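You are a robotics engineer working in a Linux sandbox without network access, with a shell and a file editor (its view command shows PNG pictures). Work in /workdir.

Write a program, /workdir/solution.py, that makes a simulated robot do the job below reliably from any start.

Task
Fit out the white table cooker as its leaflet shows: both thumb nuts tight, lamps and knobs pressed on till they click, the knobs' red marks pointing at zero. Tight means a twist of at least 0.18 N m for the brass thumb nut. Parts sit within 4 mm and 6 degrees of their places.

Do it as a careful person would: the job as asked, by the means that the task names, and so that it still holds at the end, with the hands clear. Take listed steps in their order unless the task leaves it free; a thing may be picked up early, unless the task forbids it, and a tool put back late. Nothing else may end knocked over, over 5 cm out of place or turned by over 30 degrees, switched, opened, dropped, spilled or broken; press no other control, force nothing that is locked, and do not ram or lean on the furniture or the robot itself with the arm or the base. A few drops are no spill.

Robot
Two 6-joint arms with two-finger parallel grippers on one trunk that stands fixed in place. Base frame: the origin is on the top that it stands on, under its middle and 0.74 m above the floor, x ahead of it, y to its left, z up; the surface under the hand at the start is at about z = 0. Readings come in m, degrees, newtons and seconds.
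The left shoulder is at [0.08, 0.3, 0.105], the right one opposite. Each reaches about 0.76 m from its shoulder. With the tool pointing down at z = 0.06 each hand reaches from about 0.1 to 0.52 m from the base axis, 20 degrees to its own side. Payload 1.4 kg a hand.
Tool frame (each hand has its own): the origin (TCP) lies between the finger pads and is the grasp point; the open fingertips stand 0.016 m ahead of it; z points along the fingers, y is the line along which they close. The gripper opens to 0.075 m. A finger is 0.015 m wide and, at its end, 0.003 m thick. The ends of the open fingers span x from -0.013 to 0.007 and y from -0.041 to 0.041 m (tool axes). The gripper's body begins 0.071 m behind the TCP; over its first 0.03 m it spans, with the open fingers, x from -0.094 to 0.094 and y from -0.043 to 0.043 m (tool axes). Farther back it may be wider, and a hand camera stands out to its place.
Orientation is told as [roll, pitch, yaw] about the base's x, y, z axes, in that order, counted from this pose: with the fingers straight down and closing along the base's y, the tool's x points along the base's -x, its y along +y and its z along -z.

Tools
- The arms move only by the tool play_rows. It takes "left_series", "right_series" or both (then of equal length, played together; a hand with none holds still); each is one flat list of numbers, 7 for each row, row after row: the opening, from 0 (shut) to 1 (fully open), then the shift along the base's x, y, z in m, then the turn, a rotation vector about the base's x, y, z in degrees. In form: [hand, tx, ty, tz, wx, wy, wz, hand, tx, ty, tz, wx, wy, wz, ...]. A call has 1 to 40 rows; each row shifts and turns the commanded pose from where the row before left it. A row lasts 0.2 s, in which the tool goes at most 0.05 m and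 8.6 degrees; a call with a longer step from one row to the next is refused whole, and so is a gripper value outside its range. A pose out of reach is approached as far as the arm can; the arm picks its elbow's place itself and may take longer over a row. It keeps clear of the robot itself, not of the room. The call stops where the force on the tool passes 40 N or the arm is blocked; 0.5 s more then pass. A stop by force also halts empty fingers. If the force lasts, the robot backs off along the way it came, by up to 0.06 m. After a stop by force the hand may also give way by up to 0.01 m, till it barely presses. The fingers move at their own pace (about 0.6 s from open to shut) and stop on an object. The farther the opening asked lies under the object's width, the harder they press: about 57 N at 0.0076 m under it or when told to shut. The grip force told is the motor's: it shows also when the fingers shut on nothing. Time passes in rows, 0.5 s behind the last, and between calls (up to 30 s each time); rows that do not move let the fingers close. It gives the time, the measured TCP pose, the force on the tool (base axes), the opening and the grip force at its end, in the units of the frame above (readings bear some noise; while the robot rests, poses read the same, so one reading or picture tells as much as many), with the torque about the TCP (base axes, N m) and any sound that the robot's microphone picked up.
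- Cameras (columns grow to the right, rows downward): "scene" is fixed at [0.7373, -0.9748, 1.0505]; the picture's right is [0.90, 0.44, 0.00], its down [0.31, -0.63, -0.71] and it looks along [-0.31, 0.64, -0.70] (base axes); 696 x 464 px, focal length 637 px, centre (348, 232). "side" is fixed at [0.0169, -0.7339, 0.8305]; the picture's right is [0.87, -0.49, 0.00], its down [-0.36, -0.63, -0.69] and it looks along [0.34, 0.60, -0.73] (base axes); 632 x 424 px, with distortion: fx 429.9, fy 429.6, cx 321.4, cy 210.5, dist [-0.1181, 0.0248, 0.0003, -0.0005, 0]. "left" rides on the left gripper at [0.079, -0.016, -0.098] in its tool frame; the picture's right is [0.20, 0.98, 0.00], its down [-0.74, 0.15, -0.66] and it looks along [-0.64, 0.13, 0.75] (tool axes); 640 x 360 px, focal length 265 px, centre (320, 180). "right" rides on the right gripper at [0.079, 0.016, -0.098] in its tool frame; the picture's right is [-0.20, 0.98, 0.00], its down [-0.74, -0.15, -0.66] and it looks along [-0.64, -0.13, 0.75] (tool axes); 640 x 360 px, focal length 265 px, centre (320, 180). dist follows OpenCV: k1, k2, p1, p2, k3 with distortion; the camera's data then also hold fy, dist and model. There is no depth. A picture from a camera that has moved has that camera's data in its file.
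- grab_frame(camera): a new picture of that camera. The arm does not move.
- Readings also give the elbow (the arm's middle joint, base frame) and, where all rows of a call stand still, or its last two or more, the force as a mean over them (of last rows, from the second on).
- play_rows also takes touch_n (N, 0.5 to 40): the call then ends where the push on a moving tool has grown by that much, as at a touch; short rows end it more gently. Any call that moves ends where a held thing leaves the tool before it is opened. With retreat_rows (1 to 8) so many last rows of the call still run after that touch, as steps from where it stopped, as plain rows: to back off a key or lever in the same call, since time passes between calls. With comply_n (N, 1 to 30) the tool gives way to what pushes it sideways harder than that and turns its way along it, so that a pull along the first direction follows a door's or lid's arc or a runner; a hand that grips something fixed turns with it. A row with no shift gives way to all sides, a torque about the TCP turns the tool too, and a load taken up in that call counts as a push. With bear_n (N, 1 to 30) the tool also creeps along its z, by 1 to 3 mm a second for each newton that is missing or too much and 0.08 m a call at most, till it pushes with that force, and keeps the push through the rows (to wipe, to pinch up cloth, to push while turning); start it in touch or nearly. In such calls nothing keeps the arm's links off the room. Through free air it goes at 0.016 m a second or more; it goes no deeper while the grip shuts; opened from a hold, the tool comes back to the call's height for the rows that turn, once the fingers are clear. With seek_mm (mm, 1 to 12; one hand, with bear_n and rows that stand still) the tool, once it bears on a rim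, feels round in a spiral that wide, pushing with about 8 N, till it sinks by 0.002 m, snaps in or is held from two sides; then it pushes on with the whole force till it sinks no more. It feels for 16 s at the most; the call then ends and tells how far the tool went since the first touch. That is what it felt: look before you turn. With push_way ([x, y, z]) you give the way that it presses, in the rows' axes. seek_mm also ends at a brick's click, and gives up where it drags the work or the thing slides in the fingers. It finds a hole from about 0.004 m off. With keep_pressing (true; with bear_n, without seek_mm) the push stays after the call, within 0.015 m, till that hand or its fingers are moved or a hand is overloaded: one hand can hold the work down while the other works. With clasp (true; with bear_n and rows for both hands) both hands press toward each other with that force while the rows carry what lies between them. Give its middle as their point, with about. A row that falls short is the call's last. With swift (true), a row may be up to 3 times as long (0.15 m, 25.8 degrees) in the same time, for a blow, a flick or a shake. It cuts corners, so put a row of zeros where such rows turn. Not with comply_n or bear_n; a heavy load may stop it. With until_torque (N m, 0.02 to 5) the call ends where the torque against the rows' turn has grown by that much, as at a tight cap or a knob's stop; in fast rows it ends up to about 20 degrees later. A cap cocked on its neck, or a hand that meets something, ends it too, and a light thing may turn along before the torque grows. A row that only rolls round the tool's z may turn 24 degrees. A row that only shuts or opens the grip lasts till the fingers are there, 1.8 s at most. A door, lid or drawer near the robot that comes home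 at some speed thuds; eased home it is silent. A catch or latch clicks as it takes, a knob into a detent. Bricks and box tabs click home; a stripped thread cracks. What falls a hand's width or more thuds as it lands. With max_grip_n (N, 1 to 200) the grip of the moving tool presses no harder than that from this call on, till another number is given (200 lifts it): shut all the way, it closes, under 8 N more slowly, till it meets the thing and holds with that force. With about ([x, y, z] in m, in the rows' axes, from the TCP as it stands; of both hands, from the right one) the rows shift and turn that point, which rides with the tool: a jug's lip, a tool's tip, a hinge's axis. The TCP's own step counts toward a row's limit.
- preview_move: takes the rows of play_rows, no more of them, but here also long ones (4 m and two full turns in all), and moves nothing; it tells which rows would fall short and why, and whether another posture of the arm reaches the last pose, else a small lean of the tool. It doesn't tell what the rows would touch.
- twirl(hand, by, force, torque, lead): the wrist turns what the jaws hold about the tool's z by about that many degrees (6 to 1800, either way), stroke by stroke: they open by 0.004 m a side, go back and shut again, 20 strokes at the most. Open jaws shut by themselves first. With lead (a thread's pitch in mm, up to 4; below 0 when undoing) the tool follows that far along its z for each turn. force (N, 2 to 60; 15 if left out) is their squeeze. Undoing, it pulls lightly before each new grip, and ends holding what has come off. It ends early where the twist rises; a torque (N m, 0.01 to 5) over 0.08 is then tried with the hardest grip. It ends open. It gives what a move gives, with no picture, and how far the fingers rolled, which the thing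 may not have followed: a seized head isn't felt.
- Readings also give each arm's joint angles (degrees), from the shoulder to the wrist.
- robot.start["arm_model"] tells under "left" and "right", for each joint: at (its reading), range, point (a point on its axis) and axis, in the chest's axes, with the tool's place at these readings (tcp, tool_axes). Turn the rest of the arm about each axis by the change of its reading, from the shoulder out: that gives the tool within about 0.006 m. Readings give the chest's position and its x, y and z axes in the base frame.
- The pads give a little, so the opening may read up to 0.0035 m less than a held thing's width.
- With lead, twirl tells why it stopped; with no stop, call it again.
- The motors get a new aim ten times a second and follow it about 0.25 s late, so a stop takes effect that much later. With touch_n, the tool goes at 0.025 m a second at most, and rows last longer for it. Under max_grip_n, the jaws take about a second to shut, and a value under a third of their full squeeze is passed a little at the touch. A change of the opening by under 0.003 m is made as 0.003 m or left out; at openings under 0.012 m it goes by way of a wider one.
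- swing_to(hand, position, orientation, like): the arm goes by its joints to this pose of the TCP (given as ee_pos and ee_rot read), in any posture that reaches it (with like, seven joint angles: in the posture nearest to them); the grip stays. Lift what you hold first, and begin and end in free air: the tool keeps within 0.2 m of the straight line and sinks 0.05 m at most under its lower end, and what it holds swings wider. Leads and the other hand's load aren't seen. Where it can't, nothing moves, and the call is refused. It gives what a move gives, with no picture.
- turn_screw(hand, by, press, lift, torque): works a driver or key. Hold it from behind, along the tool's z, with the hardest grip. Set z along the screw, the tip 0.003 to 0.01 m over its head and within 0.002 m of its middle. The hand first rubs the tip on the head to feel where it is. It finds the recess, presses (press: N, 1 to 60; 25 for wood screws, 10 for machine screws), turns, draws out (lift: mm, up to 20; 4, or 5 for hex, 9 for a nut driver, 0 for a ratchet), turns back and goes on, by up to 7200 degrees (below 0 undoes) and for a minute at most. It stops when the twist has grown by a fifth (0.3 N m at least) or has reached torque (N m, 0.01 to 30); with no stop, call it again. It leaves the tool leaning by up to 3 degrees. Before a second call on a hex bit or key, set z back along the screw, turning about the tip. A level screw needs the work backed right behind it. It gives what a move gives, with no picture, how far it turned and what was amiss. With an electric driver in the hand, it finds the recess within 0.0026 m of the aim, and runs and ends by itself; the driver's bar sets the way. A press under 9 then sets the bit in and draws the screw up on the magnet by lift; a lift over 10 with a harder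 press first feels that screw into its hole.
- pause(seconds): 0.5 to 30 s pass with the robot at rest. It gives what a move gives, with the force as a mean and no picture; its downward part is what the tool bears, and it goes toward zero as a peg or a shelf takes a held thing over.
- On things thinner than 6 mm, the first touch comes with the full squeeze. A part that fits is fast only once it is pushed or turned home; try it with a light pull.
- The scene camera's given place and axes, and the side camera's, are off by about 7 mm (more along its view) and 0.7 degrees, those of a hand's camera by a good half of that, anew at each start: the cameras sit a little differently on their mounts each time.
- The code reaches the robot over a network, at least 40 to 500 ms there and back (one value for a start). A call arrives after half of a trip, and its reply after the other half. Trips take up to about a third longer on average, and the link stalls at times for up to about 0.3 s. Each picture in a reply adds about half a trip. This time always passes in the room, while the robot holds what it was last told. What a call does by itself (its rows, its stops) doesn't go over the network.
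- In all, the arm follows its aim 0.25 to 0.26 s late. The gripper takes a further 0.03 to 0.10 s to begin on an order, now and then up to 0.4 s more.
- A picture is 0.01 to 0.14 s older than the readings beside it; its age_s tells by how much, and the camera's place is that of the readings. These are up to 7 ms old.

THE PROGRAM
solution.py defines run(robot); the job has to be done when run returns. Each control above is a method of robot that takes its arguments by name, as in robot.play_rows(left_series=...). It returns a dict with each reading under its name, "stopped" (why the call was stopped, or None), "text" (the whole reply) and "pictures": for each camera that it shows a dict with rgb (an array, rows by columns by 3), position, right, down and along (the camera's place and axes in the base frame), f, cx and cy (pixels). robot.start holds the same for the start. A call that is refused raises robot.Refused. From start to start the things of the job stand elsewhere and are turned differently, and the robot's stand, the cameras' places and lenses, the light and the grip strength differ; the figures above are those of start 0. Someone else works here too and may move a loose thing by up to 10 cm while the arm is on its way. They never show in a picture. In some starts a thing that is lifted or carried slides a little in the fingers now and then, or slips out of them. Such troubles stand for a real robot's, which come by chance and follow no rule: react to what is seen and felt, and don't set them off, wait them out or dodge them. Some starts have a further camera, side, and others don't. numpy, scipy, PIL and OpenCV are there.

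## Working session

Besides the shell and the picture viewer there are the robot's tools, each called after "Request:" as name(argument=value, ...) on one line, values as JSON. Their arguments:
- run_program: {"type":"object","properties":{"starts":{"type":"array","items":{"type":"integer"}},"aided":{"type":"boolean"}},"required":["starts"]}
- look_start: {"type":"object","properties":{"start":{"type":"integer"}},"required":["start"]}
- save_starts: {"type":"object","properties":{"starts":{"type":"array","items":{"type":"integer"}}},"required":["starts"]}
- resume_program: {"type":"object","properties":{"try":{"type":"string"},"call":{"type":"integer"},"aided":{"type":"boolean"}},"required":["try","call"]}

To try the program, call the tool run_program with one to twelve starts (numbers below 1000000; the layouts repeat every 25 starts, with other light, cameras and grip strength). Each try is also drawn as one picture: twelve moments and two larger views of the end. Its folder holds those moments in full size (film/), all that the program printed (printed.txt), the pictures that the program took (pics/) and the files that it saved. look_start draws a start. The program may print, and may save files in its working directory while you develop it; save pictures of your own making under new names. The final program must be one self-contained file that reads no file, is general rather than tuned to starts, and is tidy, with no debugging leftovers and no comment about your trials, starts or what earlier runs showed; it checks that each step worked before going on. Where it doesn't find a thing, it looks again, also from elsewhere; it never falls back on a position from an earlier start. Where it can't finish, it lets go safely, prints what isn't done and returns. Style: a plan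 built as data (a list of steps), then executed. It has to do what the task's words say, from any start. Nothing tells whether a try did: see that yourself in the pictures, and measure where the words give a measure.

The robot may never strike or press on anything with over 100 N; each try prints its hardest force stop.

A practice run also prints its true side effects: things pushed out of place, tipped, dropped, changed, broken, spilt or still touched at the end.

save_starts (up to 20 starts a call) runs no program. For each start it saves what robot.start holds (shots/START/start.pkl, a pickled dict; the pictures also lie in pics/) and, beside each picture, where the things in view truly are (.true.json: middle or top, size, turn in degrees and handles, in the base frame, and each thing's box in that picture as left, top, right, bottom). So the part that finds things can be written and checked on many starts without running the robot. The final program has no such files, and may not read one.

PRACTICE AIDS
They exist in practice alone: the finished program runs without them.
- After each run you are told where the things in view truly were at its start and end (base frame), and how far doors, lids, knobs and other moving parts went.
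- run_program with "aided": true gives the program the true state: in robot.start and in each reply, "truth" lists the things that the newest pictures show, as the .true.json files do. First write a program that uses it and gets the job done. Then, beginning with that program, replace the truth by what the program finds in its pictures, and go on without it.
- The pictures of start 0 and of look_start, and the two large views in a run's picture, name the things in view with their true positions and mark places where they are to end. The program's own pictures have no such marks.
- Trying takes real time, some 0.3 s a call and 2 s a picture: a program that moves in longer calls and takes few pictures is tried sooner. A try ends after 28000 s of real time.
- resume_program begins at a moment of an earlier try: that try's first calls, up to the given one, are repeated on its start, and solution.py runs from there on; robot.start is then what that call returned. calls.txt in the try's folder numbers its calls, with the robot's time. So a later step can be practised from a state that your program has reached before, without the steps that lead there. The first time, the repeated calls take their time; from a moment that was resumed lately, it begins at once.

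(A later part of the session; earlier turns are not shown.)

```bash
cd /workdir; cat src/k_job.py
```

```text
# ------------------------------------------------------------------------------------------------
# Taking things up and putting them down
# ------------------------------------------------------------------------------------------------

class Handler(Bench):

    def holder(self):
        return next((hand for hand in self.hands if hand.held), None)

    def recover(self):
        """After a trouble: frees fingers that grip a fitted part, and feels whether a carried one is still there."""
        for hand in self.hands:
            if hand.held:
                hand.set_opening(0, max_grip_n=hand.held.kind.squeeze)
                if hand.width < 3 * MM:
                    thing, hand.held = hand.held, None
                    print(f"the {thing.kind.name} has slipped out of the {hand.name} hand")
                    self.rescan(hand.tool[:2, 3], (0.13, 0.13))
            elif hand.opening == 0 and hand.width > 4 * MM:
                self.let_go(hand, hand.width)

    def fetch(self, slot, goal, stopovers):
        """Takes up a part for a slot, first of all one that lies in the pan. Gives the hand that holds it."""
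        def effort(thing):
            in_pan = np.all(np.abs(apply(inv(self.pan.pose), thing.middle)[:2]) < (0.14, 0.2))
            in_the_way = norm(thing.middle[:2] - goal[:2, 3]) < 2.5 * thing.kind.shape.reach
            return (norm(thing.middle - goal[:3, 3]) + (abs(thing.pose[2, 2]) < 0.99) + len(thing.failed_grasps)
                    - 1.5 * in_pan - 3 * (in_pan and in_the_way))

        thing = min(self.find(slot.kind), key=effort)
        if not thing.sure and abs(thing.pose[2, 2]) < 0.999:
            self.inspect(thing)
        planner = Planner(self.hands, slot, goal, Terrain(self.others(thing)))
        score, hand, grasp, width, play = planner.pick(thing.pose, thing.failed_grasps, stopovers)
        if score < -2 or len(thing.failed_grasps) > 3:
            thing.failed_grasps = [np.eye(4)]
            if thing.sure and not thing.kind.mass:
                self.nudge(thing)
            self.inspect(thing)
            raise Trouble(f"there is no room to take the {thing.kind.name}")
        terrain = self.make_way(hand)
        hand.opening = min((width + 2 * play) / hand.FULL_WIDTH, 1.0)
        hand.travel(backed(thing.pose @ grasp, HOVER), terrain, 15 * MM)
        self.refresh(hand, thing)
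        self.grip(hand, thing, grasp, width)
        return hand

    def touch(self, tips, terrain):
        """Brings shut fingertips over the first of some points, all of which they can reach. Gives hand and frame."""
        tools = np.array([fingers_down(tip, (0, -15, 15, -30)).reshape(-1, 4, 4) for tip in tips])
        quality = np.array([rate(hand, tools, 0, terrain, 0).min(0) - 0.4 * hand.arm.posture(tools[0])[:, 1]
                            for hand in self.hands])
        side, k = np.unravel_index(np.nanargmax(quality), quality.shape)
        if quality[side, k] < -2:
            raise Trouble("the fingertips cannot get there")
        hand = self.hands[side]
        hand.opening = 0.0
        hand.travel(shift(z=20 * MM) @ tools[0, k], self.make_way(hand), 10 * MM)
        return hand, tools[0, k]

    def nudge(self, thing):
        """Drags a thing a little way into the open, with the shut fingertips on top of it."""
        terrain, feet = Terrain(self.others(thing)), apply(thing.pose, thing.kind.feet)
        home = np.array([0.35, 0.3 * np.sign(thing.middle[1]), 0])

        def crowding(step):
            in_the_way = max((terrain.height(feet + share * step) - feet[:, 2]).max() for share in (0.3, 0.6, 1))
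            around = terrain.height(grid(thing.middle + step, (0.035, 0.035), 2 * MM)) - feet[:, 2].min()
            astray = norm(thing.middle + step - home)
            return 10 * max(in_the_way, 0) + np.abs(around).clip(0, 0.025).mean() + 0.03 * astray

        step = min((rot(EZ * angle * DEG) @ EX * 22 * MM for angle in range(0, 360, 15)), key=crowding)
        top = np.r_[thing.middle[:2], Terrain([thing]).wide[terrain.cell(thing.middle)]]
        hand, tool = self.touch([top, top + step], terrain)
        hand.move(tool, heed=0)
        hand.push(3)
        hand.follow(hand.line(hand.tool, shift(*step) @ hand.tool), 0.15, heed=0, bear=3)
        hand.lift(HOVER)
        if TRACE: trace("nudged", thing.kind.name, step / MM)
        thing.pose = shift(*0.7 * step) @ thing.pose

    def refresh(self, hand, thing):
        """Takes a picture of a loose thing under the hand, and corrects its place by it."""
        others = self.others(thing)
        scene = Scene(hand.view(), others)
        firmness = firm_at(thing.kind, thing.pose, [3 * MM, 3 * MM, 0.3 * MM], [0.3 * DEG, 0.3 * DEG, 6 * DEG])
        fit = track(thing.kind, thing.pose, firmness, scene, others)
        if not fit or marks_belie(thing.kind, fit.pose, scene):
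            self.inspect(thing)
            raise Trouble(f"the {thing.kind.name} lay otherwise than it had seemed")
        thing.pose = fit.pose

    def grip(self, hand, thing, grasp, width):
        """Comes down round a thing, shuts the fingers and lifts it."""
        tool = thing.pose @ grasp
        thing.failed_grasps.append(tool)
        thing.sure = False
        for attempt in range(3):
            near = backed(tool, 22 * MM)
            hand.follow([*hand.line(hand.tool, near, 2), *hand.line(near, tool)])
            if TRACE: trace("grip off", mmdeg(gap(inv(tool) @ hand.tool, np.eye(4))))
            if np.all(np.abs((inv(tool) @ hand.tool)[:3, 3]) < (np.array([2, 2.5, 2]) + 0.5 * attempt) * MM):
                break
            hand.move(backed(hand.tool, HOVER), heed=0)
        else:
            raise Trouble(f"the fingers do not get down round the {thing.kind.name}")
        hand.set_opening(0, max_grip_n=thing.kind.squeeze)
        if TRACE: trace("width %.1f of %.1f force %.0f" % (hand.width / MM, width / MM, hand.reply[hand.name + "_grip_force"]), mmdeg(gap(inv(tool) @ hand.tool, np.eye(4))))
        if not -5 * MM < hand.width - width < 3 * MM:
            self.let_go(hand, max(width, hand.width))
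            self.inspect(thing)
            raise Trouble(f"the fingers did not shut on the {thing.kind.name} as they should")
        off = gap(inv(tool) @ hand.tool, np.eye(4)) * [1, 0, 1, 0, 1, thing.kind.is_round]
        hand.held, hand.held_width = thing, hand.width
        hand.in_hand = hand.as_gripped = inv(grasp @ moved(np.eye(4), off))
        self.things.remove(thing)
        thing.failed_grasps.pop()
        hand.lift(HOVER)
        self.see_held(hand, hand.view())

    def see_held(self, hand, view):
        """Learns from a picture how the hand holds its part. Tells whether it was to be seen."""
        kind, scene = hand.held.kind, Scene(view, self.things)
        pose = view.tool @ hand.as_gripped
        for looseness in (1, 3, 6):
            firmness = firm_in(view.tool, pose, np.array([1.5 * looseness, 0.4, looseness]) * MM,
                               np.array([1.5, 4 * looseness, 5 if kind.is_round else 1.5]) * DEG)
            fit = track(kind, pose, firmness, scene, self.things, expected=looseness == 1)
            if fit and (looseness == 1 or fit.merit > 0.5 and fit.count > 20):
                hand.in_hand = inv(view.tool) @ fit.pose
                if TRACE: trace("in hand", looseness, mmdeg(gap(hand.in_hand, hand.as_gripped)))
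                if looseness > 1:
                    hand.as_gripped = hand.in_hand
                return True
        return False

    def let_go(self, hand, width):
        """Opens the fingers just enough and draws them away."""
        if hand.held:
            hand.held.pose = hand.tool @ hand.in_hand
            self.things.append(hand.held)
        hand.held = None
        hand.set_opening(width + 7 * MM)
        away = backed(hand.tool, HOVER)
        try:
            hand.move(away, last=0.25, heed=0)
        except Trouble:
            hand.move(away, last=0.25, heed=0)

    def put_down(self, hand, planner):
        """Puts the part down where it can be taken in a better way, or else back where it was.

        One that has slid in the fingers may hang lower than is known, and is set down by feel.
        """
        thing, grasp = hand.held, inv(hand.in_hand)
        *_, rest, release = planner.stopover(hand, grasp[None], np.array([hand.width]), np.ones(1))
        if TRACE: trace("stopover", _[:2], rest is not None and rest[:3, 3])
        if rest is None:
            rest = release = thing.pose
        spare, by_feel = (thing.kind.height, {"touch_n": 8}) if hand.has_slid else (0, {})
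        hand.travel(shift(z=15 * MM + spare) @ release @ grasp, self.make_way(hand), 15 * MM, 12 * MM + spare)
        with contextlib.suppress(Trouble):
            hand.move(shift(z=-2.5 * MM) @ release @ grasp, pace=0.15, heed=0, **by_feel)
        self.let_go(hand, max(hand.width, hand.held_width))
        thing.pose, thing.sure = rest, True
        self.refresh(hand, thing)


# ------------------------------------------------------------------------------------------------
# The job
# ------------------------------------------------------------------------------------------------

class Job(Handler):
    TRIES, DABS = 12, 32
    CLUTCH_GRIP, SEATED_TORQUE, TIGHT_TORQUE = 13, 0.12, 0.48
    THREAD_PITCH, WIDE = 0.8 * MM, 14 * MM
    PUSHES = (8, 0), (14, 0), (19, 0), (23, 0), (15, 3), (20, 5), (27, 0), (25, 6)

    def __init__(self, robot):
        super().__init__(robot)
        self.done, self.snaps_before = set(), 0

    @property
    def snaps(self):
        return sum(hand.snaps for hand in self.hands)

    def execute(self, plan):
        """Works on the first step that is not done, until all are or one has failed too often."""
        tries = collections.Counter()
        while self.open_steps(plan) and tries[self.open_steps(plan)[0]] < self.TRIES:
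            step = action, *slots = self.open_steps(plan)[0]
            tries[step] += 1
            if TRACE: self.checkpoint(step, tries[step])
            try:
                self.recover()
                getattr(self, action)(*slots)
                self.done.add(step)
            except FAULTS as trouble:
                print(f"{describe(step)}: {trouble}")
                if TRACE: trace("TROUBLE", trouble, "" if isinstance(trouble, Trouble) else traceback.format_exc())

    def open_steps(self, plan):
        return [step for step in plan if step not in self.done]

    def leave(self):
        """Puts down what is still held and takes both hands clear."""
        for _ in range(3):
            try:
                self.recover()
                hand = self.holder()
                if hand:
                    slot = next(slot for _, slot, *_ in PLAN if slot.kind is hand.held.kind)
                    self.put_down(hand, self.planner(slot))
                for hand in self.hands:
                    hand.park(Terrain(self.things))
                return
            except FAULTS as trouble:
                print(trouble)

    def part_in(self, slot):
        return next((thing for thing in self.things if slot and thing.slot is slot), None)

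    def undo(self, slot, reason):
        """Counts a part as loose again, and its steps as not done."""
        thing = self.part_in(slot)
        thing.slot, thing.sure = None, False
        self.done = {step for step in self.done if slot not in step}
        self.inspect(thing)
        raise Trouble(f"the {slot.name} {reason}")

    def goal(self, slot):
        """A part's place, shifted along with the part that it goes on."""
        goal, host = self.pan.pose @ slot.place, self.part_in(slot.host)
        if host:
            goal[:2, 3] = (host.pose @ inv(slot.host.place) @ slot.place)[:2, 3]
        return goal

    def planner(self, slot):
        return Planner(self.hands, slot, self.goal(slot), Terrain(self.things))

    def fit(self, slot):
        """Brings a part to its place, by way of the bench if it has to be held otherwise."""
        for stopovers in range(5):
            hand = self.holder() or self.fetch(slot, self.goal(slot), stopovers)
            planner = self.planner(slot)
            quality = planner.rate_goals(hand, inv(hand.in_hand)[None], hand.width)[:, 0]
            if TRACE: trace("goal quality", quality.max().round(2))
            if quality.max() > planner.enough - 0.4 * stopovers and not hand.has_slid:
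                break
            self.put_down(hand, planner)
        else:
            raise Trouble("the part cannot be held as its place needs")
        thing, (early, same) = hand.held, planner.endings[quality.argmax()]
        thing.pose, hand.in_hand, hand.as_gripped = (T @ inv(same) for T in (thing.pose, hand.in_hand, hand.as_gripped))
        above = shift(z=slot.engage + 20 * MM) @ self.goal(slot)
        hand.travel(above @ inv(hand.in_hand), self.make_way(hand), 15 * MM)
        self.snaps_before = self.snaps
        if not self.feel_in(hand, slot, early):
            thing.failed_grasps.append(thing.pose @ inv(hand.in_hand))
            self.put_down(hand, planner)
            self.inspect(thing)
            self.rescan(above[:2, 3], (0.08, 0.08), 3)
            raise Trouble("the part does not go into its place")
        self.let_go(hand, hand.width)
        thing.slot = slot
        self.confirm(slot, [hand.view()])

    def aim(self, hand, slot):
        """Takes a picture of the held part over its place, and gives the frame that the part is to reach."""
        view = hand.view()
        seen = self.sight_pan(view, [Thing(hand.held.kind, view.tool @ hand.in_hand)])
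        self.see_held(hand, view)
        return seen @ self.goal(slot)

    def feel_in(self, hand, slot, early):
        """Dabs the held part at its place, here and there, until it goes in. Tells whether it did."""
        kind, goal = hand.held.kind, self.aim(hand, slot)
        landings, drift, blocked, depth = [], np.zeros(3), 0, slot.engage - early
        for count in range(self.DABS):
            tip, mouth = hand.in_hand[:3, 3], shift(z=slot.engage) @ goal
            offset = next_offset([apply(tool, tip) - mouth[:3, 3] for tool in landings], slot.play)
            tool = shift(*offset - drift) @ mouth @ inv(hand.in_hand)
            away = apply(hand.tool, tip) - apply(tool, tip)
            if count == 0 or norm(away[:2]) > 4 * MM or away[2] < -3 * MM or norm(gap(hand.tool, tool)[3:5]) > 2 * DEG:
                hand.poise(tool, tip, 8 * MM)
                away[2] = 0
            hand.ease_off(tip, mouth[2, 3] + max(8 * MM, away[2] + 5 * MM))
            if TRACE: hover = apply(hand.tool, tip) - mouth[:3, 3]
            hand.dab(tool, tip, min(8 * MM, depth + 3 * MM), not kind.is_round or not kind.spins)
            rim = np.median([mouth[2, 3], *(apply(landing, tip)[2] for landing in landings)])
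            if mouth[2, 3] - 3 * MM < apply(hand.tool, tip)[2] < rim - MM:
                hand.sink(tip, 4 * MM)
            landings.append(hand.tool)
            landed = apply(hand.tool, tip) - mouth[:3, 3]
            if TRACE: trace("dab", count, "hover", (hover / MM).round(1), "aim", offset[:2] / MM, "landed", (landed / MM).round(1), (gap(hand.tool, tool)[3:] / DEG).round(1), hand.reply[hand.name + "_contact_force"])
            passed, blocked = landed[2] < -3 * MM, blocked + (landed[2] > 5.5 * MM)
            if passed:
                hand.move(shift(*landed[:2], early - 2.5 * MM) @ goal @ inv(hand.in_hand), heed=0)
            elif blocked > 4:
                break
            else:
                drift[:2] += (landed - offset)[:2].clip(-1.5 * MM, 1.5 * MM) * max(0.3, 1 / (count + 1.5))
            if passed or count % (2 if kind.mass else 6) == 0:
                goal = self.aim(hand, slot)
                high = (apply(hand.tool @ hand.in_hand, kind.feet) - apply(goal, kind.feet))[:, 2].max()
                if TRACE: trace("seen", mmdeg(gap(hand.tool @ hand.in_hand, goal)), "high %.1f early %.0f" % (high / MM, early / MM), "IN" * bool(high < early + depth / 2))
                if high < early + depth / 2:
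                    return True
        return False

    def offset_in(self, slot, view, sunk):
        """How far from its place a view shows a fitted part; None if it does not show it there."""
        thing, seen = self.part_in(slot), self.sight_pan(view)
        others, goal = self.others(thing), seen @ shift(z=-sunk) @ self.goal(slot)
        spread = np.array([0.8, 0.8, 2] if slot.travel else [3, 3, 0.2]) * MM
        twist = (12 if thing.kind is KNOB else 4) * DEG
        scene = Scene(view, others)
        fit = track(thing.kind, goal, firm_at(thing.kind, goal, spread, [0.3 * DEG, 0.3 * DEG, twist]), scene, others)
        if TRACE: trace("CHECK", slot.name, fit and mmdeg(gap(fit.pose, goal)))
        if not fit or thing.kind.mass and fit.support < 0.5 or marks_belie(thing.kind, fit.pose, scene):
            return None
        angle = mark_angle(view, fit.pose) if thing.kind is KNOB else 0.0
        if angle is None:
            return None
        fit.pose = fit.pose @ turn(EZ, angle)
        off = gap(fit.pose, goal)
        askew = abs(off[5]) > 5 * DEG and not (thing.kind.spins or slot.host)
        if norm(off[:2]) > 3 * MM or abs(off[2]) > 4 * MM or askew:
            return None
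        thing.pose = inv(seen) @ fit.pose
        return off

    def confirm(self, slot, views, sunk=0.0):
        """Makes sure that a part sits in its slot, from these views or else from closer ones. Gives its offset."""
        points = apply(self.goal(slot), slot.kind.feet[::12] * [1, 1, 0] + slot.kind.height * EZ)
        for closer in (False, True):
            views = self.look(points, 3, max(0.11, slot.kind.shape.reach)) if closer else views
            offsets = [off for off in (self.offset_in(slot, view, sunk) for view in views) if off is not None]
            if len(offsets) > len(views) / 2 * bool(slot.kind.mass):
                return np.median(offsets, 0)
        self.undo(slot, "does not sit in its place")

    def review(self, *slots):
        """Looks the fitted parts over once more."""
        for on_the_left in (False, True):
            own = [slot for slot in slots if (slot.place[1, 3] > 0) == on_the_left]
            views = self.look(np.array([apply(self.goal(slot), slot.kind.height * EZ) for slot in own]), 3, 0.14)
            for slot in own:
                self.confirm(slot, best_views(views, self.goal(slot)[:3, 3], 3, slot.kind.shape.reach), slot.travel)

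    def press(self, slot):
        """Presses a part home with the shut fingertips, harder and harder and rocking it, until it snaps in."""
        thing = self.part_in(slot)
        for _ in range(2):
            top = apply(thing.pose, slot.kind.height * EZ)
            hand, tool = self.touch([top, top - 4 * MM * EZ], Terrain(self.others(thing)))
            tool = self.sight_pan(hand.view()) @ tool
            hand.move(shift(z=-2 * MM) @ tool, heed=0)
            for force, rocking in self.PUSHES:
                hand.push(force, rocking)
                if TRACE: trace("push", force, rocking, mmdeg(gap(hand.tool, tool)), hand.reply[hand.name + "_contact_force"])
                if self.snaps > self.snaps_before:
                    break
            hand.push(1)
            hand.lift(HOVER)
            snapped = self.snaps > self.snaps_before
            self.confirm(slot, [hand.view()], slot.travel * snapped)
            if snapped:
                return
        self.undo(slot, "does not snap in")

    def straddle(self, slot, tip, share):
        """Lowers open fingers round a fitted round part, at some share of the longest stroke that turns it clockwise.

        Gives the hand and the postures of that stroke.
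        """
        terrain, width = Terrain(self.others(self.part_in(slot))), slot.kind.widths[0]
        strokes = [(hand, tools[longest_run(rate(hand, tools, width, terrain, self.WIDE / 2, 10 * MM) > 0)])
                   for hand in self.hands for tools in fingers_down(tip, (0, -8, -16))]
        hand, tools = max(strokes, key=lambda stroke: len(stroke[1]) - 15 * tilt_of(stroke[1][:1]).sum())
        first = int(share * len(tools))
        hand.opening = (width + self.WIDE) / hand.FULL_WIDTH
        hand.travel(hand.arm.tool(hand.rise(tools[first], 25 * MM)[-1], hand.way), self.make_way(hand), 10 * MM)
        tools = self.sight_pan(hand.view()) @ tools
        hand.move(tools[first])
        if TRACE: trace("straddle", hand.name, len(tools) * 5, "tilt %.0f" % (tilt_of(tools[0]) / DEG), mmdeg(gap(hand.tool, tools[first])))
        return hand, hand.arm.posture(tools, hand.way)

    def clasp(self, hand, slot, force):
        hand.set_opening(0, max_grip_n=force)
        if abs(hand.width - slot.kind.widths[0]) > 4 * MM:
            self.let_go(hand, slot.kind.widths[0])
            self.undo(slot, "is not between the fingers")

    def point(self, slot):
        """Turns a knob until its red mark points at zero."""
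        for _ in range(5):
            off = self.confirm(slot, [], slot.travel * (("press", slot) in self.done))[5]
            if TRACE: trace("MARK OFF %.1f" % (off / DEG))
            if abs(off) < 2 * DEG:
                return
            axis = self.part_in(slot).pose[:3, 3]
            hand, _ = self.straddle(slot, axis + 6 * MM * EZ, 0.5)
            self.clasp(hand, slot, 15)
            if TRACE: before = hand.tool
            hand.twist(hand.tool, -off)
            if TRACE: trace("turned", mmdeg(gap(hand.tool, before)), hand.torque)
            self.let_go(hand, hand.width + 4 * MM)
        self.undo(slot, "does not point at zero")

    def run_down(self, slot):
        """Spins a nut down its stud with a grip light enough to slip, until it resists.

        The wrist's own friction can end a stroke too, so only a stop early in a stroke or in the last turn counts.
        """
        hand, stroke = self.straddle(slot, apply(self.goal(slot), (6 * MM - slot.travel) * EZ), 0)
        width, turns_left = slot.kind.widths[0], slot.travel / self.THREAD_PITCH
        while turns_left > -1:
            self.clasp(hand, slot, self.CLUTCH_GRIP)
            with contextlib.suppress(Trouble):
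                hand.follow(stroke, 1.25, heed=0, bear=2, until_torque=self.SEATED_TORQUE)
            angle, stop = abs(hand.q[5] - stroke[0, 5]), hand.reply["stopped"]
            turns_left -= angle / (360 * DEG)
            if TRACE: trace("stroke", round(angle / DEG), "left %.2f" % turns_left, stop and "STOP " + stop[:70], hand.reply[hand.name + "_moment"], hand.reply[hand.name + "_contact_force"], hand.width)
            if angle < 60 * DEG or stop and (turns_left < 1 or "torque" not in stop):
                break
            hand.set_opening(width + self.WIDE)
            hand.follow(stroke[np.abs(stroke[:, 5] - hand.q[5]).argmin()::-1], 1.25)
        self.let_go(hand, width + 7 * MM)

    def tighten(self, slot):
        """Twists a seated nut with a hard grip, a little at a time, until it resists enough."""
        hand, _ = self.straddle(slot, apply(self.goal(slot), (6 * MM - slot.travel) * EZ), 0.2)
        self.clasp(hand, slot, 200)
        start, angle = hand.tool, 0.0
        while angle < 64 * DEG and (angle < 8 * DEG or hand.torque < self.TIGHT_TORQUE):
            angle += 4 * DEG
            hand.twist(start, -angle)
            if TRACE: trace("twist", mmdeg(gap(hand.tool, start)), hand.reply[hand.name + "_moment"], hand.width)
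        tight = hand.torque >= self.TIGHT_TORQUE
        hand.play([hand.idle])
        self.let_go(hand, slot.kind.widths[0] + 7 * MM)
        if not tight:
            self.done.discard(("run_down", slot))
            raise Trouble("the nut still turns")
        if self.confirm(slot, [], slot.travel)[2] > 2 * MM:
            raise Trouble("the nut is not down on the panel")


def describe(step):
    action, *slots = step
    return f"{action.replace('_', ' ')} {slots[0].name if len(slots) == 1 else 'the fitted parts'}"


def run(robot):
    job = Job(robot)
    for _ in range(3):
        try:
            job.survey()
            break
        except FAULTS as trouble:
            print(trouble)
    else:
        print("not done: the bench could not be surveyed, so nothing is fitted")
        return
    job.execute(PLAN)
    job.leave()
    for step in job.open_steps(PLAN):
        print("not done:", describe(step))
```

```bash
cd /workdir; python3 - <<'E'
import cv2,numpy as np
d='runs/034_start183/'
fs=['pics/%d_left.png'%k for k in (687,700,706,712,715,717,767,769)]
ims=[cv2.imread(d+f) for f in fs]
for im,f in zip(ims,fs): cv2.putText(im,f,(5,350),0,.6,(0,255,255),2)
cv2.imwrite('v/a.png',np.vstack([np.hstack(ims[k:k+2]) for k in range(0,8,2)]))
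a,b=cv2.imread(d+'film/07_1394s.png'),cv2.imread(d+'film/08_1727s.png')
cv2.imwrite('v/b.png',np.hstack([a,b]));print(a.shape)
E
sed -n 1,400p src/g_hand.py
```

```text
(400, 640, 3)


# ------------------------------------------------------------------------------------------------
# Moving a hand
# ------------------------------------------------------------------------------------------------

class Trouble(Exception):
    """Something did not go as planned; what is known has been updated, and the step may be tried again."""


FAULTS = Trouble, ValueError, IndexError


def gripper_points():
    """Points of the fingertips and of the rest of the hand; the last column tells with which finger they move."""
    tips, rest = [], []
    for z in (16, 13, 10, 7, 3, -1, -5, -10, -15, -20, -27, -34, -42, -50, -58, -66):
        front, thick, thin = (np.interp(-z, -FINGER[:, 0], FINGER[:, k]) for k in (1, 3, 4))
        back = np.interp(-z, -FINGER[[0, -1], 0], FINGER[[0, -1], 2])
        for x in np.linspace(back, front, int((front - back) / (3.8 if z > -22 else 9)) + 2):
            for s, y in itertools.product((1, -1), (0, np.interp(x, (back, front), (thin, thick)) + 0.3)):
                (tips if z > -22 else rest).append((x, s * y, z, s))
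    rest += [(x, y, -69, 0) for x in np.linspace(-94, 24, 12) for y in np.linspace(-44, 44, 9)]
    rest += [(79 + x, y, -98 + z, 0) for x in (-15, 0, 15) for y in (-31, -16, 0, 16, 31) for z in (-14, 14)]
    rest += [(-44 + 50 * math.cos(a), 50 * math.sin(a), z, 0) for a in np.arange(12) * 30 * DEG for z in (-100, -170)]
    return np.array(tips) * [MM, MM, MM, 1], np.array(rest) * [MM, MM, MM, 1]


TIP_POINTS, BODY_POINTS = gripper_points()


def headroom(points, tools, widths, terrain, layer):
    """For each tool frame, the least height of these points of the hand above a layer of the terrain."""
    X = points[:, :3] @ np.swapaxes(tools[:, :3, :3], 1, 2) + tools[:, None, :3, 3]
    X += points[:, 3:] * (tools[:, :3, 1] * np.reshape(widths, (-1, 1)) / 2)[:, None]
    return (X[..., 2] - layer[terrain.cell(X)]).min(1)


class Hand:
    """Drives one arm in its joints, making up for their friction and their steady errors."""

    FRICTION = np.array([0.24, 0.62, 0.45, 0.36, 0.40, 0.38]) * DEG
    SPRINGS = np.array([80.0, 80, 80, 10, 10, 10])
    BODY_CORNERS = np.array([[-94, -44, -69], [-94, 44, -69]]) * MM
    FULL_WIDTH = 75 * MM
    FARTHEST = 0.45

    def __init__(self, robot, name):
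        self.robot, self.name, self.side = robot, name, 1 if name == "left" else -1
        mount = inv(self.read_pose(robot.start)) @ camera_frame(robot.start["pictures"][name])
        self.arm, self.snaps = Arm([0.06, 0.3 * self.side, 0.105], mount), 0
        self.note(robot.start)
        self.sent, self.bias, self.way = self.q.copy(), np.zeros(6), np.zeros(6)
        self.opening, self.adrift = 1.0, True
        self.held = self.in_hand = self.as_gripped = self.held_width = None
        self.parked = False
        if TRACE: self.log = []

    def read_pose(self, reply):
        R = Rotation.from_euler("xyz", reply[self.name + "_ee_rot"], degrees=True).as_matrix()
        return frame(R @ DOWN, reply[self.name + "_ee_pos"])

    def note(self, reply):
        self.reply = reply
        self.q = self.arm.solve(self.read_pose(reply))
        self.width = reply[self.name + "_grip_width"]
        self.torque = reply[self.name + "_moment"][2]
        self.snaps += str(reply.get("heard")).count("snap") - str(reply.get("heard")).count("pop")
        if TRACE and reply.get("heard"): trace("HEARD", reply["heard"])

    @property
    def tool(self):
        return self.arm.tool(self.q, self.way)

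    @property
    def has_slid(self):
        """Whether the fingers have come to hold their part elsewhere than at first."""
        return abs(self.width - self.held_width) > 3 * MM

    def view(self):
        picture = self.robot.grab_frame(camera=self.name)["pictures"][self.name]
        return View(self.arm, picture, self.way, self.width)

    def lose_track(self):
        """After a stop, the commanded pose is only known to be near the measured one."""
        self.sent, self.adrift = self.q + self.bias, True

    def regain_track(self):
        """In free air: commands the present pose outright, so that the commanded pose is known again."""
        T = self.arm.chain(self.q + self.bias)[0]
        angles = Rotation.from_matrix(T[:3, :3] @ DOWN).as_euler("xyz", degrees=True)
        try:
            self.sent = self.q + self.bias
            self.note(self.robot.swing_to(hand=self.name, position=T[:3, 3].tolist(), orientation=angles.tolist(),
                                          like=list(self.reply[self.name + "_joint angles"])))
        except self.robot.Refused:
            pass
        self.adrift = False

    def play(self, aims, **options):
        """Plays a row for each aim of the motors, and more where a step is too long."""
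        aims = np.clip(aims, JOINT_LOW - 1.5 * DEG, JOINT_HIGH + 1.5 * DEG)
        frames = self.arm.chain(np.array([self.sent, *aims]))[0]
        rows = []
        for step in map(gap, frames[1:], frames):
            parts = int(max(norm(step[:3]) / 0.048, norm(step[3:]) / (8.3 * DEG))) + 1
            rows += [[self.opening, *step[:3] / parts, *step[3:] / DEG / parts]] * parts
        if not np.isfinite(rows).all():
            raise Trouble("a pose is out of reach")
        self.parked = False
        for first in range(0, len(rows), 40):
            try:
                self.note(self.robot.play_rows(**{self.name + "_series": np.ravel(rows[first:first + 40]).tolist()},
                                               **options))
                stopped = self.reply["stopped"]
            except self.robot.Refused as refusal:
                stopped = str(refusal)
            if stopped:
                self.lose_track()
                raise Trouble(f"the {self.name} arm was stopped: {stopped}")
        self.sent = aims[-1]

    def load(self, q, force, point=None):
        """How far the aims must lead the joints for the tool to exert a force at one of its points."""
        return force @ self.arm.jacobian(q, point)[:3] / self.SPRINGS

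    def weight(self, q):
        if not self.held or not self.held.kind.mass:
            return 0
        return self.load(q, 9.81 * self.held.kind.mass * EZ, apply(self.in_hand, self.held.kind.shape.middle))

    @property
    def idle(self):
        """The aims under which the joints stay where they are and the tool presses on nothing."""
        return self.q + self.bias + self.weight(self.q)

    def follow(self, path, pace=1.0, last=0.1, heed=1.2 * DEG, bear=0.0, **options):
        """Runs along postures, easing in and out and bearing down by some newtons.

        It learns from where it ends, unless a joint misses by more than heed, which is put down to a touch.
        """
        if not len(path):
            return
        path = np.array([self.q, *np.clip(path, JOINT_LOW, JOINT_HIGH)])
        frames = self.arm.chain(path)[0]
        steps = np.array(list(map(gap, frames[1:], frames))) if np.isfinite(path).all() else None
        if steps is None:
            raise Trouble("a pose is out of reach")
        sizes = np.maximum(np.linalg.norm(steps[:, :3], axis=1) / 0.036, np.linalg.norm(steps[:, 3:], axis=1) / 0.11)
        length = np.r_[0, np.cumsum(sizes + 1e-6)]
        marks, step = [length[-1]], last
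        while marks[-1] > 0:
            marks.append(marks[-1] - step)
            step = min(pace, step + 0.25, 0.25 + 0.5 * marks[-1])
        aims, trailing = [], self.q
        for mark in marks[-2::-1]:
            q = np.array([np.interp(mark, length, column) for column in path.T])
            trailing = trailing.clip(q - 0.1 * DEG, q + 0.1 * DEG)
            sense = (q - trailing) / (0.1 * DEG)
            self.way = np.where(np.abs(sense) > 0.9, np.sign(sense), self.way)
            aims.append(q + sense * self.FRICTION + self.bias + self.weight(q) + self.load(q, -bear * EZ))
        self.play(aims, **options)
        miss = path[-1] - self.q
        if TRACE: self.log.append((path[-1].copy(), miss.copy(), self.bias.copy(), sense.copy(), heed, last, path[-1] - path[0]))
        if np.abs(miss).max() > 10 * DEG:
            self.lose_track()
            raise Trouble(f"the {self.name} arm has not got where it was sent")
        if np.abs(miss).max() < heed:
            self.bias = self.bias + miss - 0.65 * miss.clip(-0.35 * DEG, 0.35 * DEG)
        if np.abs(self.bias).max() > 2.5 * DEG:
            if TRACE: trace("BIAS RESET", self.bias / DEG)
            self.bias = np.zeros(6)
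            self.lose_track()

    def line(self, start, end, count=8):
        """Postures along a straight line of the tool, without its start."""
        if not np.isfinite([start, end]).all():
            raise Trouble("a pose is out of reach")
        step = gap(end, start)
        return self.arm.posture(np.array([moved(start, step * (k + 1) / count) for k in range(count)]), self.way)

    def rise(self, start, height):
        """Postures straight up from a tool frame, as far as the joints allow."""
        path = self.line(start, shift(z=height) @ start)
        return path[:np.argmin(np.r_[self.arm.room(path) > 0.5 * DEG, False])]

    def keeps_off(self, tools):
        """Which tool frames leave the other arm enough room, and keep the gripper's body ahead of the trunk."""
        ends = np.stack([tools[:, :3, 3], tools[:, :3, 3] - tools[:, :3, :3] @ WRIST_TO_TCP])
        away = np.linalg.norm((ends - self.arm.shoulder * [1, -1, 1])[..., :2], axis=-1)
        corners = self.BODY_CORNERS @ np.swapaxes(tools[:, :3, :3], 1, 2) + tools[:, None, :3, 3]
        ahead = (corners[..., 0] > 0.06) | (np.abs(corners[..., 1]) > 0.5)
        return (away > 0.2).all(0) & ahead.all(1) & (self.side * tools[:, 1, 3] > -0.27)

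    def clearance(self, tools, terrain, width=None):
        """Least height of the hand, and of what it holds, above the terrain with its margins."""
        width = width or max(self.width, self.opening * self.FULL_WIDTH)
        room = headroom(np.vstack([TIP_POINTS[::3], BODY_POINTS]), tools, width, terrain, terrain.cruise)
        if not self.held:
            return room
        X = apply(self.in_hand, np.vstack([self.held.kind.skin[0], self.held.kind.shape.points[::8]]))
        return np.minimum(room, headroom(np.c_[X, X[:, 0] * 0], tools, width, terrain, terrain.wide))

    def arch(self, start, end, terrain, margin):
        """Postures from one to another, with the shoulder leaning back as far as it takes to pass over things."""
        share = np.r_[0, np.linspace(0, 1, 12 + int(np.abs(end - start).max() / (4 * DEG))), 1]
        path = start + (end - start) * share[:, None]
        if self.held:
            tools = self.arm.tool(path)
            chord = tools[0, 0, 3] + (tools[-1, 0, 3] - tools[0, 0, 3]) * share
            tools[:, 0, 3] = np.minimum(tools[:, 0, 3], np.maximum(chord, self.FARTHEST))
            drawn_in = self.arm.posture(tools)
            path = np.where((self.arm.room(drawn_in) > 0)[:, None], drawn_in, path)
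        for _ in range(12):
            tools = self.arm.tool(path)
            short = (margin - self.clearance(tools, terrain))[1:-1].clip(0, 0.03)
            if short.max() < 2 * MM:
                return path
            lever = np.linalg.norm(tools[1:-1, :2, 3] - self.arm.shoulder[:2], axis=1)
            back = ndimage.maximum_filter1d(short / np.maximum(lever, 0.2), 5)
            path[1:-1, 1] -= np.maximum(back, ndimage.uniform_filter1d(back, 7))
        return None

    def travel(self, goal, terrain, drop=0.0, margin=12 * MM, **options):
        """Goes up clear of things, over them, and straight down by drop to a tool frame."""
        here = self.tool
        low = margin - self.clearance(here[None], terrain)[0]
        if self.adrift:
            if low > 0:
                self.follow(self.rise(here, low + 5 * MM))
            self.regain_track()
            here, low = self.tool, 0
        up = self.rise(here, low + 3 * MM) if low > 0 else np.zeros((0, 6))
        end = self.arm.posture(goal, self.way)
        drop = max(drop, margin + 3 * MM - self.clearance(goal[None], terrain)[0])
        down = np.vstack([self.rise(goal, drop)[::-1], end]) if drop > 0 else end[None]
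        start = up[-1] if len(up) else self.q
        over = self.arch(start, down[0], terrain, margin)
        if over is None:
            halves = [self.arch(a, b, terrain, margin) for a, b in ((start, self.ready()), (self.ready(), down[0]))]
            if any(half is None for half in halves):
                raise Trouble("there is no free way for the arm")
            over = np.vstack(halves)
        self.follow(np.vstack([up, over, down]), heed=math.inf, **options)

    def move(self, goal, **options):
        self.follow(self.line(self.tool, goal), **options)

    def lift(self, height):
        """Goes straight up, out of touch with things."""
        self.follow(self.rise(self.tool, height), last=0.25, heed=0)

    def park(self, terrain):
        if not self.parked:
            self.travel(self.arm.tool(self.ready(20)), terrain, last=0.3)
            self.parked = True

    def ready(self, heading=0.0):
        return np.array([heading * self.side, 8, 0, -10, 0, 0]) * DEG

    def set_opening(self, width, **options):
        self.opening = float(np.clip(width / self.FULL_WIDTH, 0, 1))
        self.play([self.sent], **options)

    def push(self, force, rocking=0.0):
        """Builds up a downward force on the fingertips, and then lets a sideways one go twice round."""
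        aim = self.idle + self.load(self.q, -force * EZ, FINGERTIP * EZ)
        ways = [rot(EZ * angle * DEG) @ EX for angle in range(0, 720, 30)] if rocking else []
        self.play([self.sent + (aim - self.sent) * share for share in (1 / 3, 2 / 3, 1)]
                  + [aim + self.load(self.q, rocking * way, FINGERTIP * EZ) for way in ways] + [aim])

    def twist(self, start, angle):
        """Turns the tool to an angle from a frame, about the upright between its fingertips."""
        about = shift(*apply(start, (FINGERTIP - 4 * MM) * EZ))
        self.move(about @ turn(EZ, angle) @ inv(about) @ start, heed=0)

    def lean_for(self, drop, point):
        """The turn of the shoulder alone that lowers a point of the tool by so much."""
        return np.eye(6)[1] * drop / -self.arm.slopes(self.q, self.way, point)[2, 1]

    def poise(self, tool, point, height):
        """Comes down from above to where the shoulder alone would lower the tool by height to a frame."""
        poised = self.arm.tool(self.arm.posture(tool, self.way) - self.lean_for(height, point), self.way)
        top = shift(z=15 * MM) @ poised
        up = self.rise(self.tool, top[2, 3] - self.tool[2, 3]) if top[2, 3] > self.tool[2, 3] + 8 * MM else []
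        self.follow([*up, *self.line(top, poised)])

    def ease_off(self, point, height):
        """Raises a point of the tool to a height by the shoulder alone, so that the other joints stay as they are."""
        aim = self.idle - np.eye(6)[1] * self.FRICTION
        for _ in range(4):
            short = height - apply(self.tool, point)[2]
            if short < 3 * MM:
                break
            aim = aim - self.lean_for(short, point)
            self.play([aim, aim])
            self.way[1] = -1

    def dab(self, tool, point, past, yaw_matters):
        """From just above a tool frame: shakes the wrist into line, then lowers the tool past it by the shoulder.

        The dying shake leaves the wrist's joints at their aims, where friction would stop them short.
        """
        miss = np.r_[apply(tool, point) - apply(self.tool, point), gap(tool, self.tool)[3:]]
        weights = 1 / np.array([0.1 * MM, 0.1 * MM, 0.1 * MM, 2 * DEG, 2 * DEG, (0.2 if yaw_matters else 2) * DEG])
        wrist, shoulder = np.array([0, 0, 0, 1, 1, 1]), np.eye(6)[1]
        slopes = self.arm.slopes(self.q, self.way, point) * (wrist + shoulder)
        turns = np.linalg.lstsq(slopes * weights[:, None], miss * weights, rcond=None)[0]
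        lined_up, lean = self.idle + turns * wrist, turns * shoulder + self.lean_for(past, point)
        self.play([lined_up + wrist * angle * DEG for angle in (1.3, -1.0, 0.75, -0.55, 0.35, -0.15)]
                  + [lined_up + shoulder * self.FRICTION + lean * share for share in (0.45, 0.75, 1)])
        self.way = self.way * (1 - wrist - shoulder) + shoulder

    def sink(self, point, depth):
        """Aims a point of the tool lower, by the shoulder alone."""
        self.play([self.sent + self.lean_for(depth, point)])

    def viewpoints(self, points, count, terrain, taken=(), nearest=0.13, margin=25 * MM, variety=0.0):
        """Tool frames from which these points are best told apart in depth, given the views already taken."""
        rng = np.random.default_rng(len(taken) + count)
        n, mount = 2500, self.arm.mount
        tools = np.tile(np.eye(4), (n, 1, 1))
        tools[:, :3, :3] = (Rotation.from_rotvec(rng.normal(0, 0.3, (n, 3)) * [1, 1, 0]).as_matrix()
                            @ about_axis(2, rng.uniform(-math.pi, math.pi, n)) @ DOWN)
        sight = unit(np.c_[rng.uniform(-0.4, 0.4, n), rng.uniform(-0.35, -0.1, n), np.ones(n)])
        seen = apply(mount, sight * rng.uniform(nearest, nearest + 0.1, (n, 1)))
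        tools[:, :3, 3] = points[rng.integers(len(points), size=n)] - np.einsum("nij,nj->ni", tools[:, :3, :3], seen)
        tools = tools[(self.arm.room(self.arm.posture(tools)) > 3 * DEG) & self.keeps_off(tools)][:500]
        tools = tools[self.clearance(tools, terrain, self.FULL_WIDTH) > margin][:250]
        cameras = np.array([view.frame for view in taken] + list(tools @ mount)).reshape(-1, 4, 4)
        sight = points - cameras[:, None, :3, 3]
        local = sight @ cameras[:, :3, :3]
        u, v = (local[..., k] / np.maximum(local[..., 2], 1e-3) for k in (0, 1))
        shown = (np.abs(u) < 1.05) & (v > -0.55) & (v < np.where(np.abs(u) < 0.75, 0.08, 0.5))
        rays = unit(sight)
        for back in (8, 16, 28, 45):
            X = points - rays * back * MM
            shown &= X[..., 2] > terrain.height(X)
        weight = shown * np.abs(rays[..., 2]) / np.maximum(np.sum(sight ** 2, -1), nearest ** 2) ** 1.5 * 0.2 ** 3
        gain = weight[..., None, None] * (np.eye(3) - rays[..., :, None] * rays[..., None, :])
        known, gain = gain[:len(taken)].sum(0) + 0.08 * np.eye(3), gain[len(taken):]
        postures, chosen = self.arm.posture(tools), []
        for _ in range(min(count, len(tools))):
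            before = np.array([self.q] + [view.q for view in taken] + list(postures[chosen]))
            novelty = np.linalg.norm((postures[:, None] - before) * [0.5, 0.5, 0.5, 1, 2, 0.4], axis=2).min(1)
            chosen.append(np.argmax(np.log(np.linalg.det(known + gain)).mean(1) + variety * novelty))
            known = known + gain[chosen[-1]]
        chosen.sort(key=lambda k: postures[k, 5] * np.sign(-self.q[5]))
        return list(tools[chosen])
```

View /workdir/v/a.png

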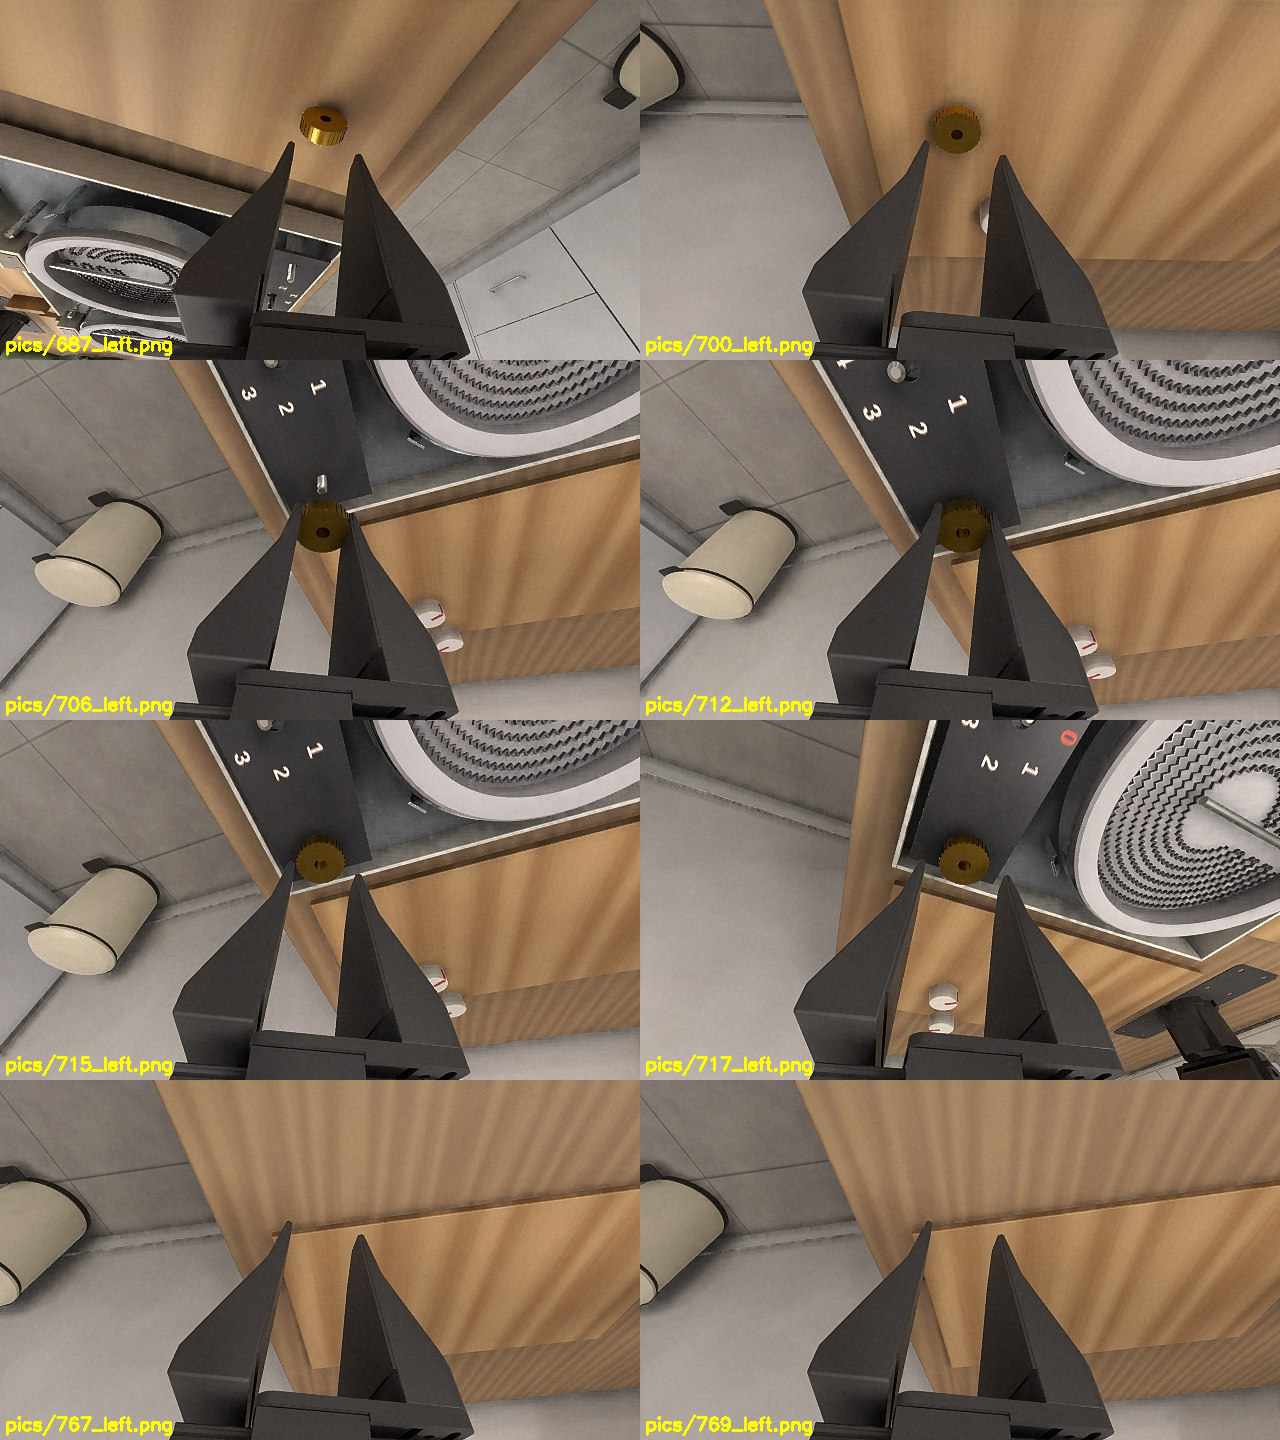

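View /workdir/v/b.png

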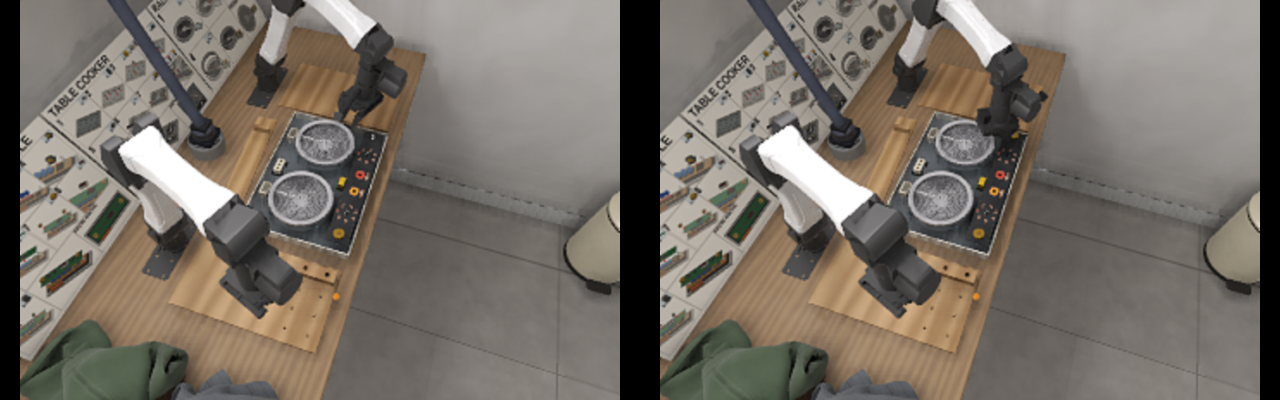

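```bash
cd /workdir; cat > solution.py <<'E'
def run(robot):
    s = robot.start
    print(s["text"])
    for t in s.get("truth", []): print(t)
    for cam in ("scene", "left"):
        r = robot.grab_frame(camera=cam)
    for t in r.get("truth", []): print(t)
E
```

```text
(no output)
```

Request:
resume_program(try="034_start183", call=702, aided=true)

```text
start 183: the program ran to its end; ended at 1730 s after 2 calls; force stops 0; side effects: th panel is still touched; th nut l is still touched; picture: runs/035_start183/film.png
truly, at the start (base frame, m): table cooker pan middle [0.337, -0.011, 0.027], turned 90.0 degrees; support spring middle [0.413, -0.419, 0.018], turned -40.0 degrees; support spring middle [0.475, -0.371, 0.018], turned 129.0 degrees; support spring middle [0.349, -0.247, 0.018], turned 43.0 degrees; cooker element middle [0.229, -0.345, 0.023], turned 180.0 degrees; energy regulator middle [0.491, 0.432, 0.029], turned -153.0 degrees; support spring middle [0.449, -0.464, 0.007], turned -8.0 degrees; support spring middle [0.254, -0.224, 0.007], turned -178.0 degrees; support spring middle [0.336, -0.455, 0.01], turned -47.0 degrees; cooker element middle [0.229, 0.33, 0.023], turned -180.0 degrees; energy regulator middle [0.419, 0.278, 0.032], turned 43.0 degrees; porcelain terminal block middle [0.5, 0.237, 0.011], turned 82.0 degrees; suppressor capacitor middle [0.463, 0.381, 0.019], turned -17.0 degrees; control panel middle [0.133, -0.027, 0.026], turned 95.0 degrees; brass thumb nut middle [0.359, 0.244, 0.015], turned -90.0 degrees; control knob middle [0.388, 0.365, 0.017], turned 125.0 degrees
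truly, at the end (base frame, m): table cooker pan middle [0.337, -0.01, 0.027], turned 90.0 degrees; support spring middle [0.374, 0.087, 0.018], turned -131.0 degrees; support spring middle [0.297, 0.042, 0.018], turned 8.0 degrees; support spring middle [0.297, 0.132, 0.018], turned -161.0 degrees; cooker element middle [0.311, -0.109, 0.043], turned -180.0 degrees; energy regulator middle [0.444, 0.087, 0.032], turned 90.0 degrees; support spring middle [0.375, -0.109, 0.018], turned -81.0 degrees; support spring middle [0.297, -0.155, 0.018], turned 4.0 degrees; support spring middle [0.297, -0.064, 0.018], turned 110.0 degrees; cooker element middle [0.311, 0.087, 0.043], turned 178.0 degrees; energy regulator middle [0.443, -0.109, 0.032], turned 89.0 degrees; porcelain terminal block middle [0.225, -0.01, 0.018], turned 90.0 degrees; suppressor capacitor middle [0.403, -0.01, 0.019], turned -90.0 degrees; control panel middle [0.443, -0.01, 0.037], turned 90.0 degrees; brass thumb nut middle [0.443, 0.156, 0.046], turned 153.0 degrees; control knob middle [0.385, 0.365, 0.017], turned 125.0 degrees
, 0.053]}
{'name': 'control knob', 'centre': [0.385, 0.365, 0.017], 'size': [0.034, 0.034, 0.017], 'yaw': 125.0, 'tilt': 0, 'foot_top_z': [0.008, 0.025]}
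{'name': 'table cooker pan', 'centre': [0.337, -0.01, 0.027], 'size': [0.406, 0.286, 0.053], 'yaw': 90.0, 'tilt': 0, 'foot_top_z': [0.0, 0.053]}
{'name': 'support spring', 'centre': [0.374, 0.087, 0.018], 'size': [0.015, 0.015, 0.02], 'yaw': -131.0, 'tilt': 0, 'foot_top_z': [0.008, 0.028]}
{'name': 'support spring', 'centre': [0.297, 0.042, 0.018], 'size': [0.015, 0.015, 0.02], 'yaw': 8.0, 'tilt': 0, 'foot_top_z': [0.008, 0.028]}
{'name': 'support spring', 'centre': [0.297, 0.132, 0.018], 'size': [0.015, 0.015, 0.02], 'yaw': -161.0, 'tilt': 0, 'foot_top_z': [0.008, 0.028]}
{'name': 'cooker element', 'centre': [0.311, -0.109, 0.043], 'size': [0.189, 0.165, 0.029], 'yaw': -180.0, 'tilt': 0, 'foot_top_z': [0.028, 0.057]}
{'name': 'energy regulator', 'centre': [0.444, 0.087, 0.032], 'size': [0.042, 0.034, 0.047], 'yaw': 90.0, 'tilt': 0, 'foot_top_z': [0.008, 0.055]}
{'name': 'support spring', 'centre': [0.375, -0.109, 0.018], 'size': [0.015, 0.015, 0.02], 'yaw': -81.0, 'tilt': 180, 'foot_top_z': [0.008, 0.028]}
{'name': 'support spring', 'centre': [0.297, -0.155, 0.018], 'size': [0.015, 0.015, 0.02], 'yaw': 4.0, 'tilt': 0, 'foot_top_z': [0.008, 0.028]}
{'name': 'support spring', 'centre': [0.297, -0.064, 0.018], 'size': [0.015, 0.015, 0.02], 'yaw': 110.0, 'tilt': 0, 'foot_top_z': [0.008, 0.028]}
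{'name': 'cooker element', 'centre': [0.311, 0.087, 0.043], 'size': [0.189, 0.165, 0.029], 'yaw': 178.0, 'tilt': 0, 'foot_top_z': [0.028, 0.057]}
{'name': 'energy regulator', 'centre': [0.443, -0.109, 0.032], 'size': [0.042, 0.034, 0.047], 'yaw': 89.0, 'tilt': 0, 'foot_top_z': [0.008, 0.055]}
{'name': 'porcelain terminal block', 'centre': [0.225, -0.01, 0.018], 'size': [0.042, 0.022, 0.02], 'yaw': 90.0, 'tilt': 0, 'foot_top_z': [0.008, 0.028]}
{'name': 'suppressor capacitor', 'centre': [0.403, -0.01, 0.019], 'size': [0.026, 0.015, 0.022], 'yaw': -90.0, 'tilt': 0, 'foot_top_z': [0.008, 0.03]}
{'name': 'control panel', 'centre': [0.443, -0.01, 0.037], 'size': [0.37, 0.056, 0.003], 'yaw': 90.0, 'tilt': 0, 'foot_top_z': [0.036, 0.039]}
{'name': 'brass thumb nut', 'centre': [0.443, 0.156, 0.046], 'size': [0.026, 0.026, 0.014], 'yaw': 153.0, 'tilt': 0, 'foot_top_z': [0.039, 0.053]}
{'name': 'control knob', 'centre': [0.385, 0.365, 0.017], 'size': [0.034, 0.034, 0.017], 'yaw': 125.0, 'tilt': 0, 'foot_top_z': [0.008, 0.025]}
```

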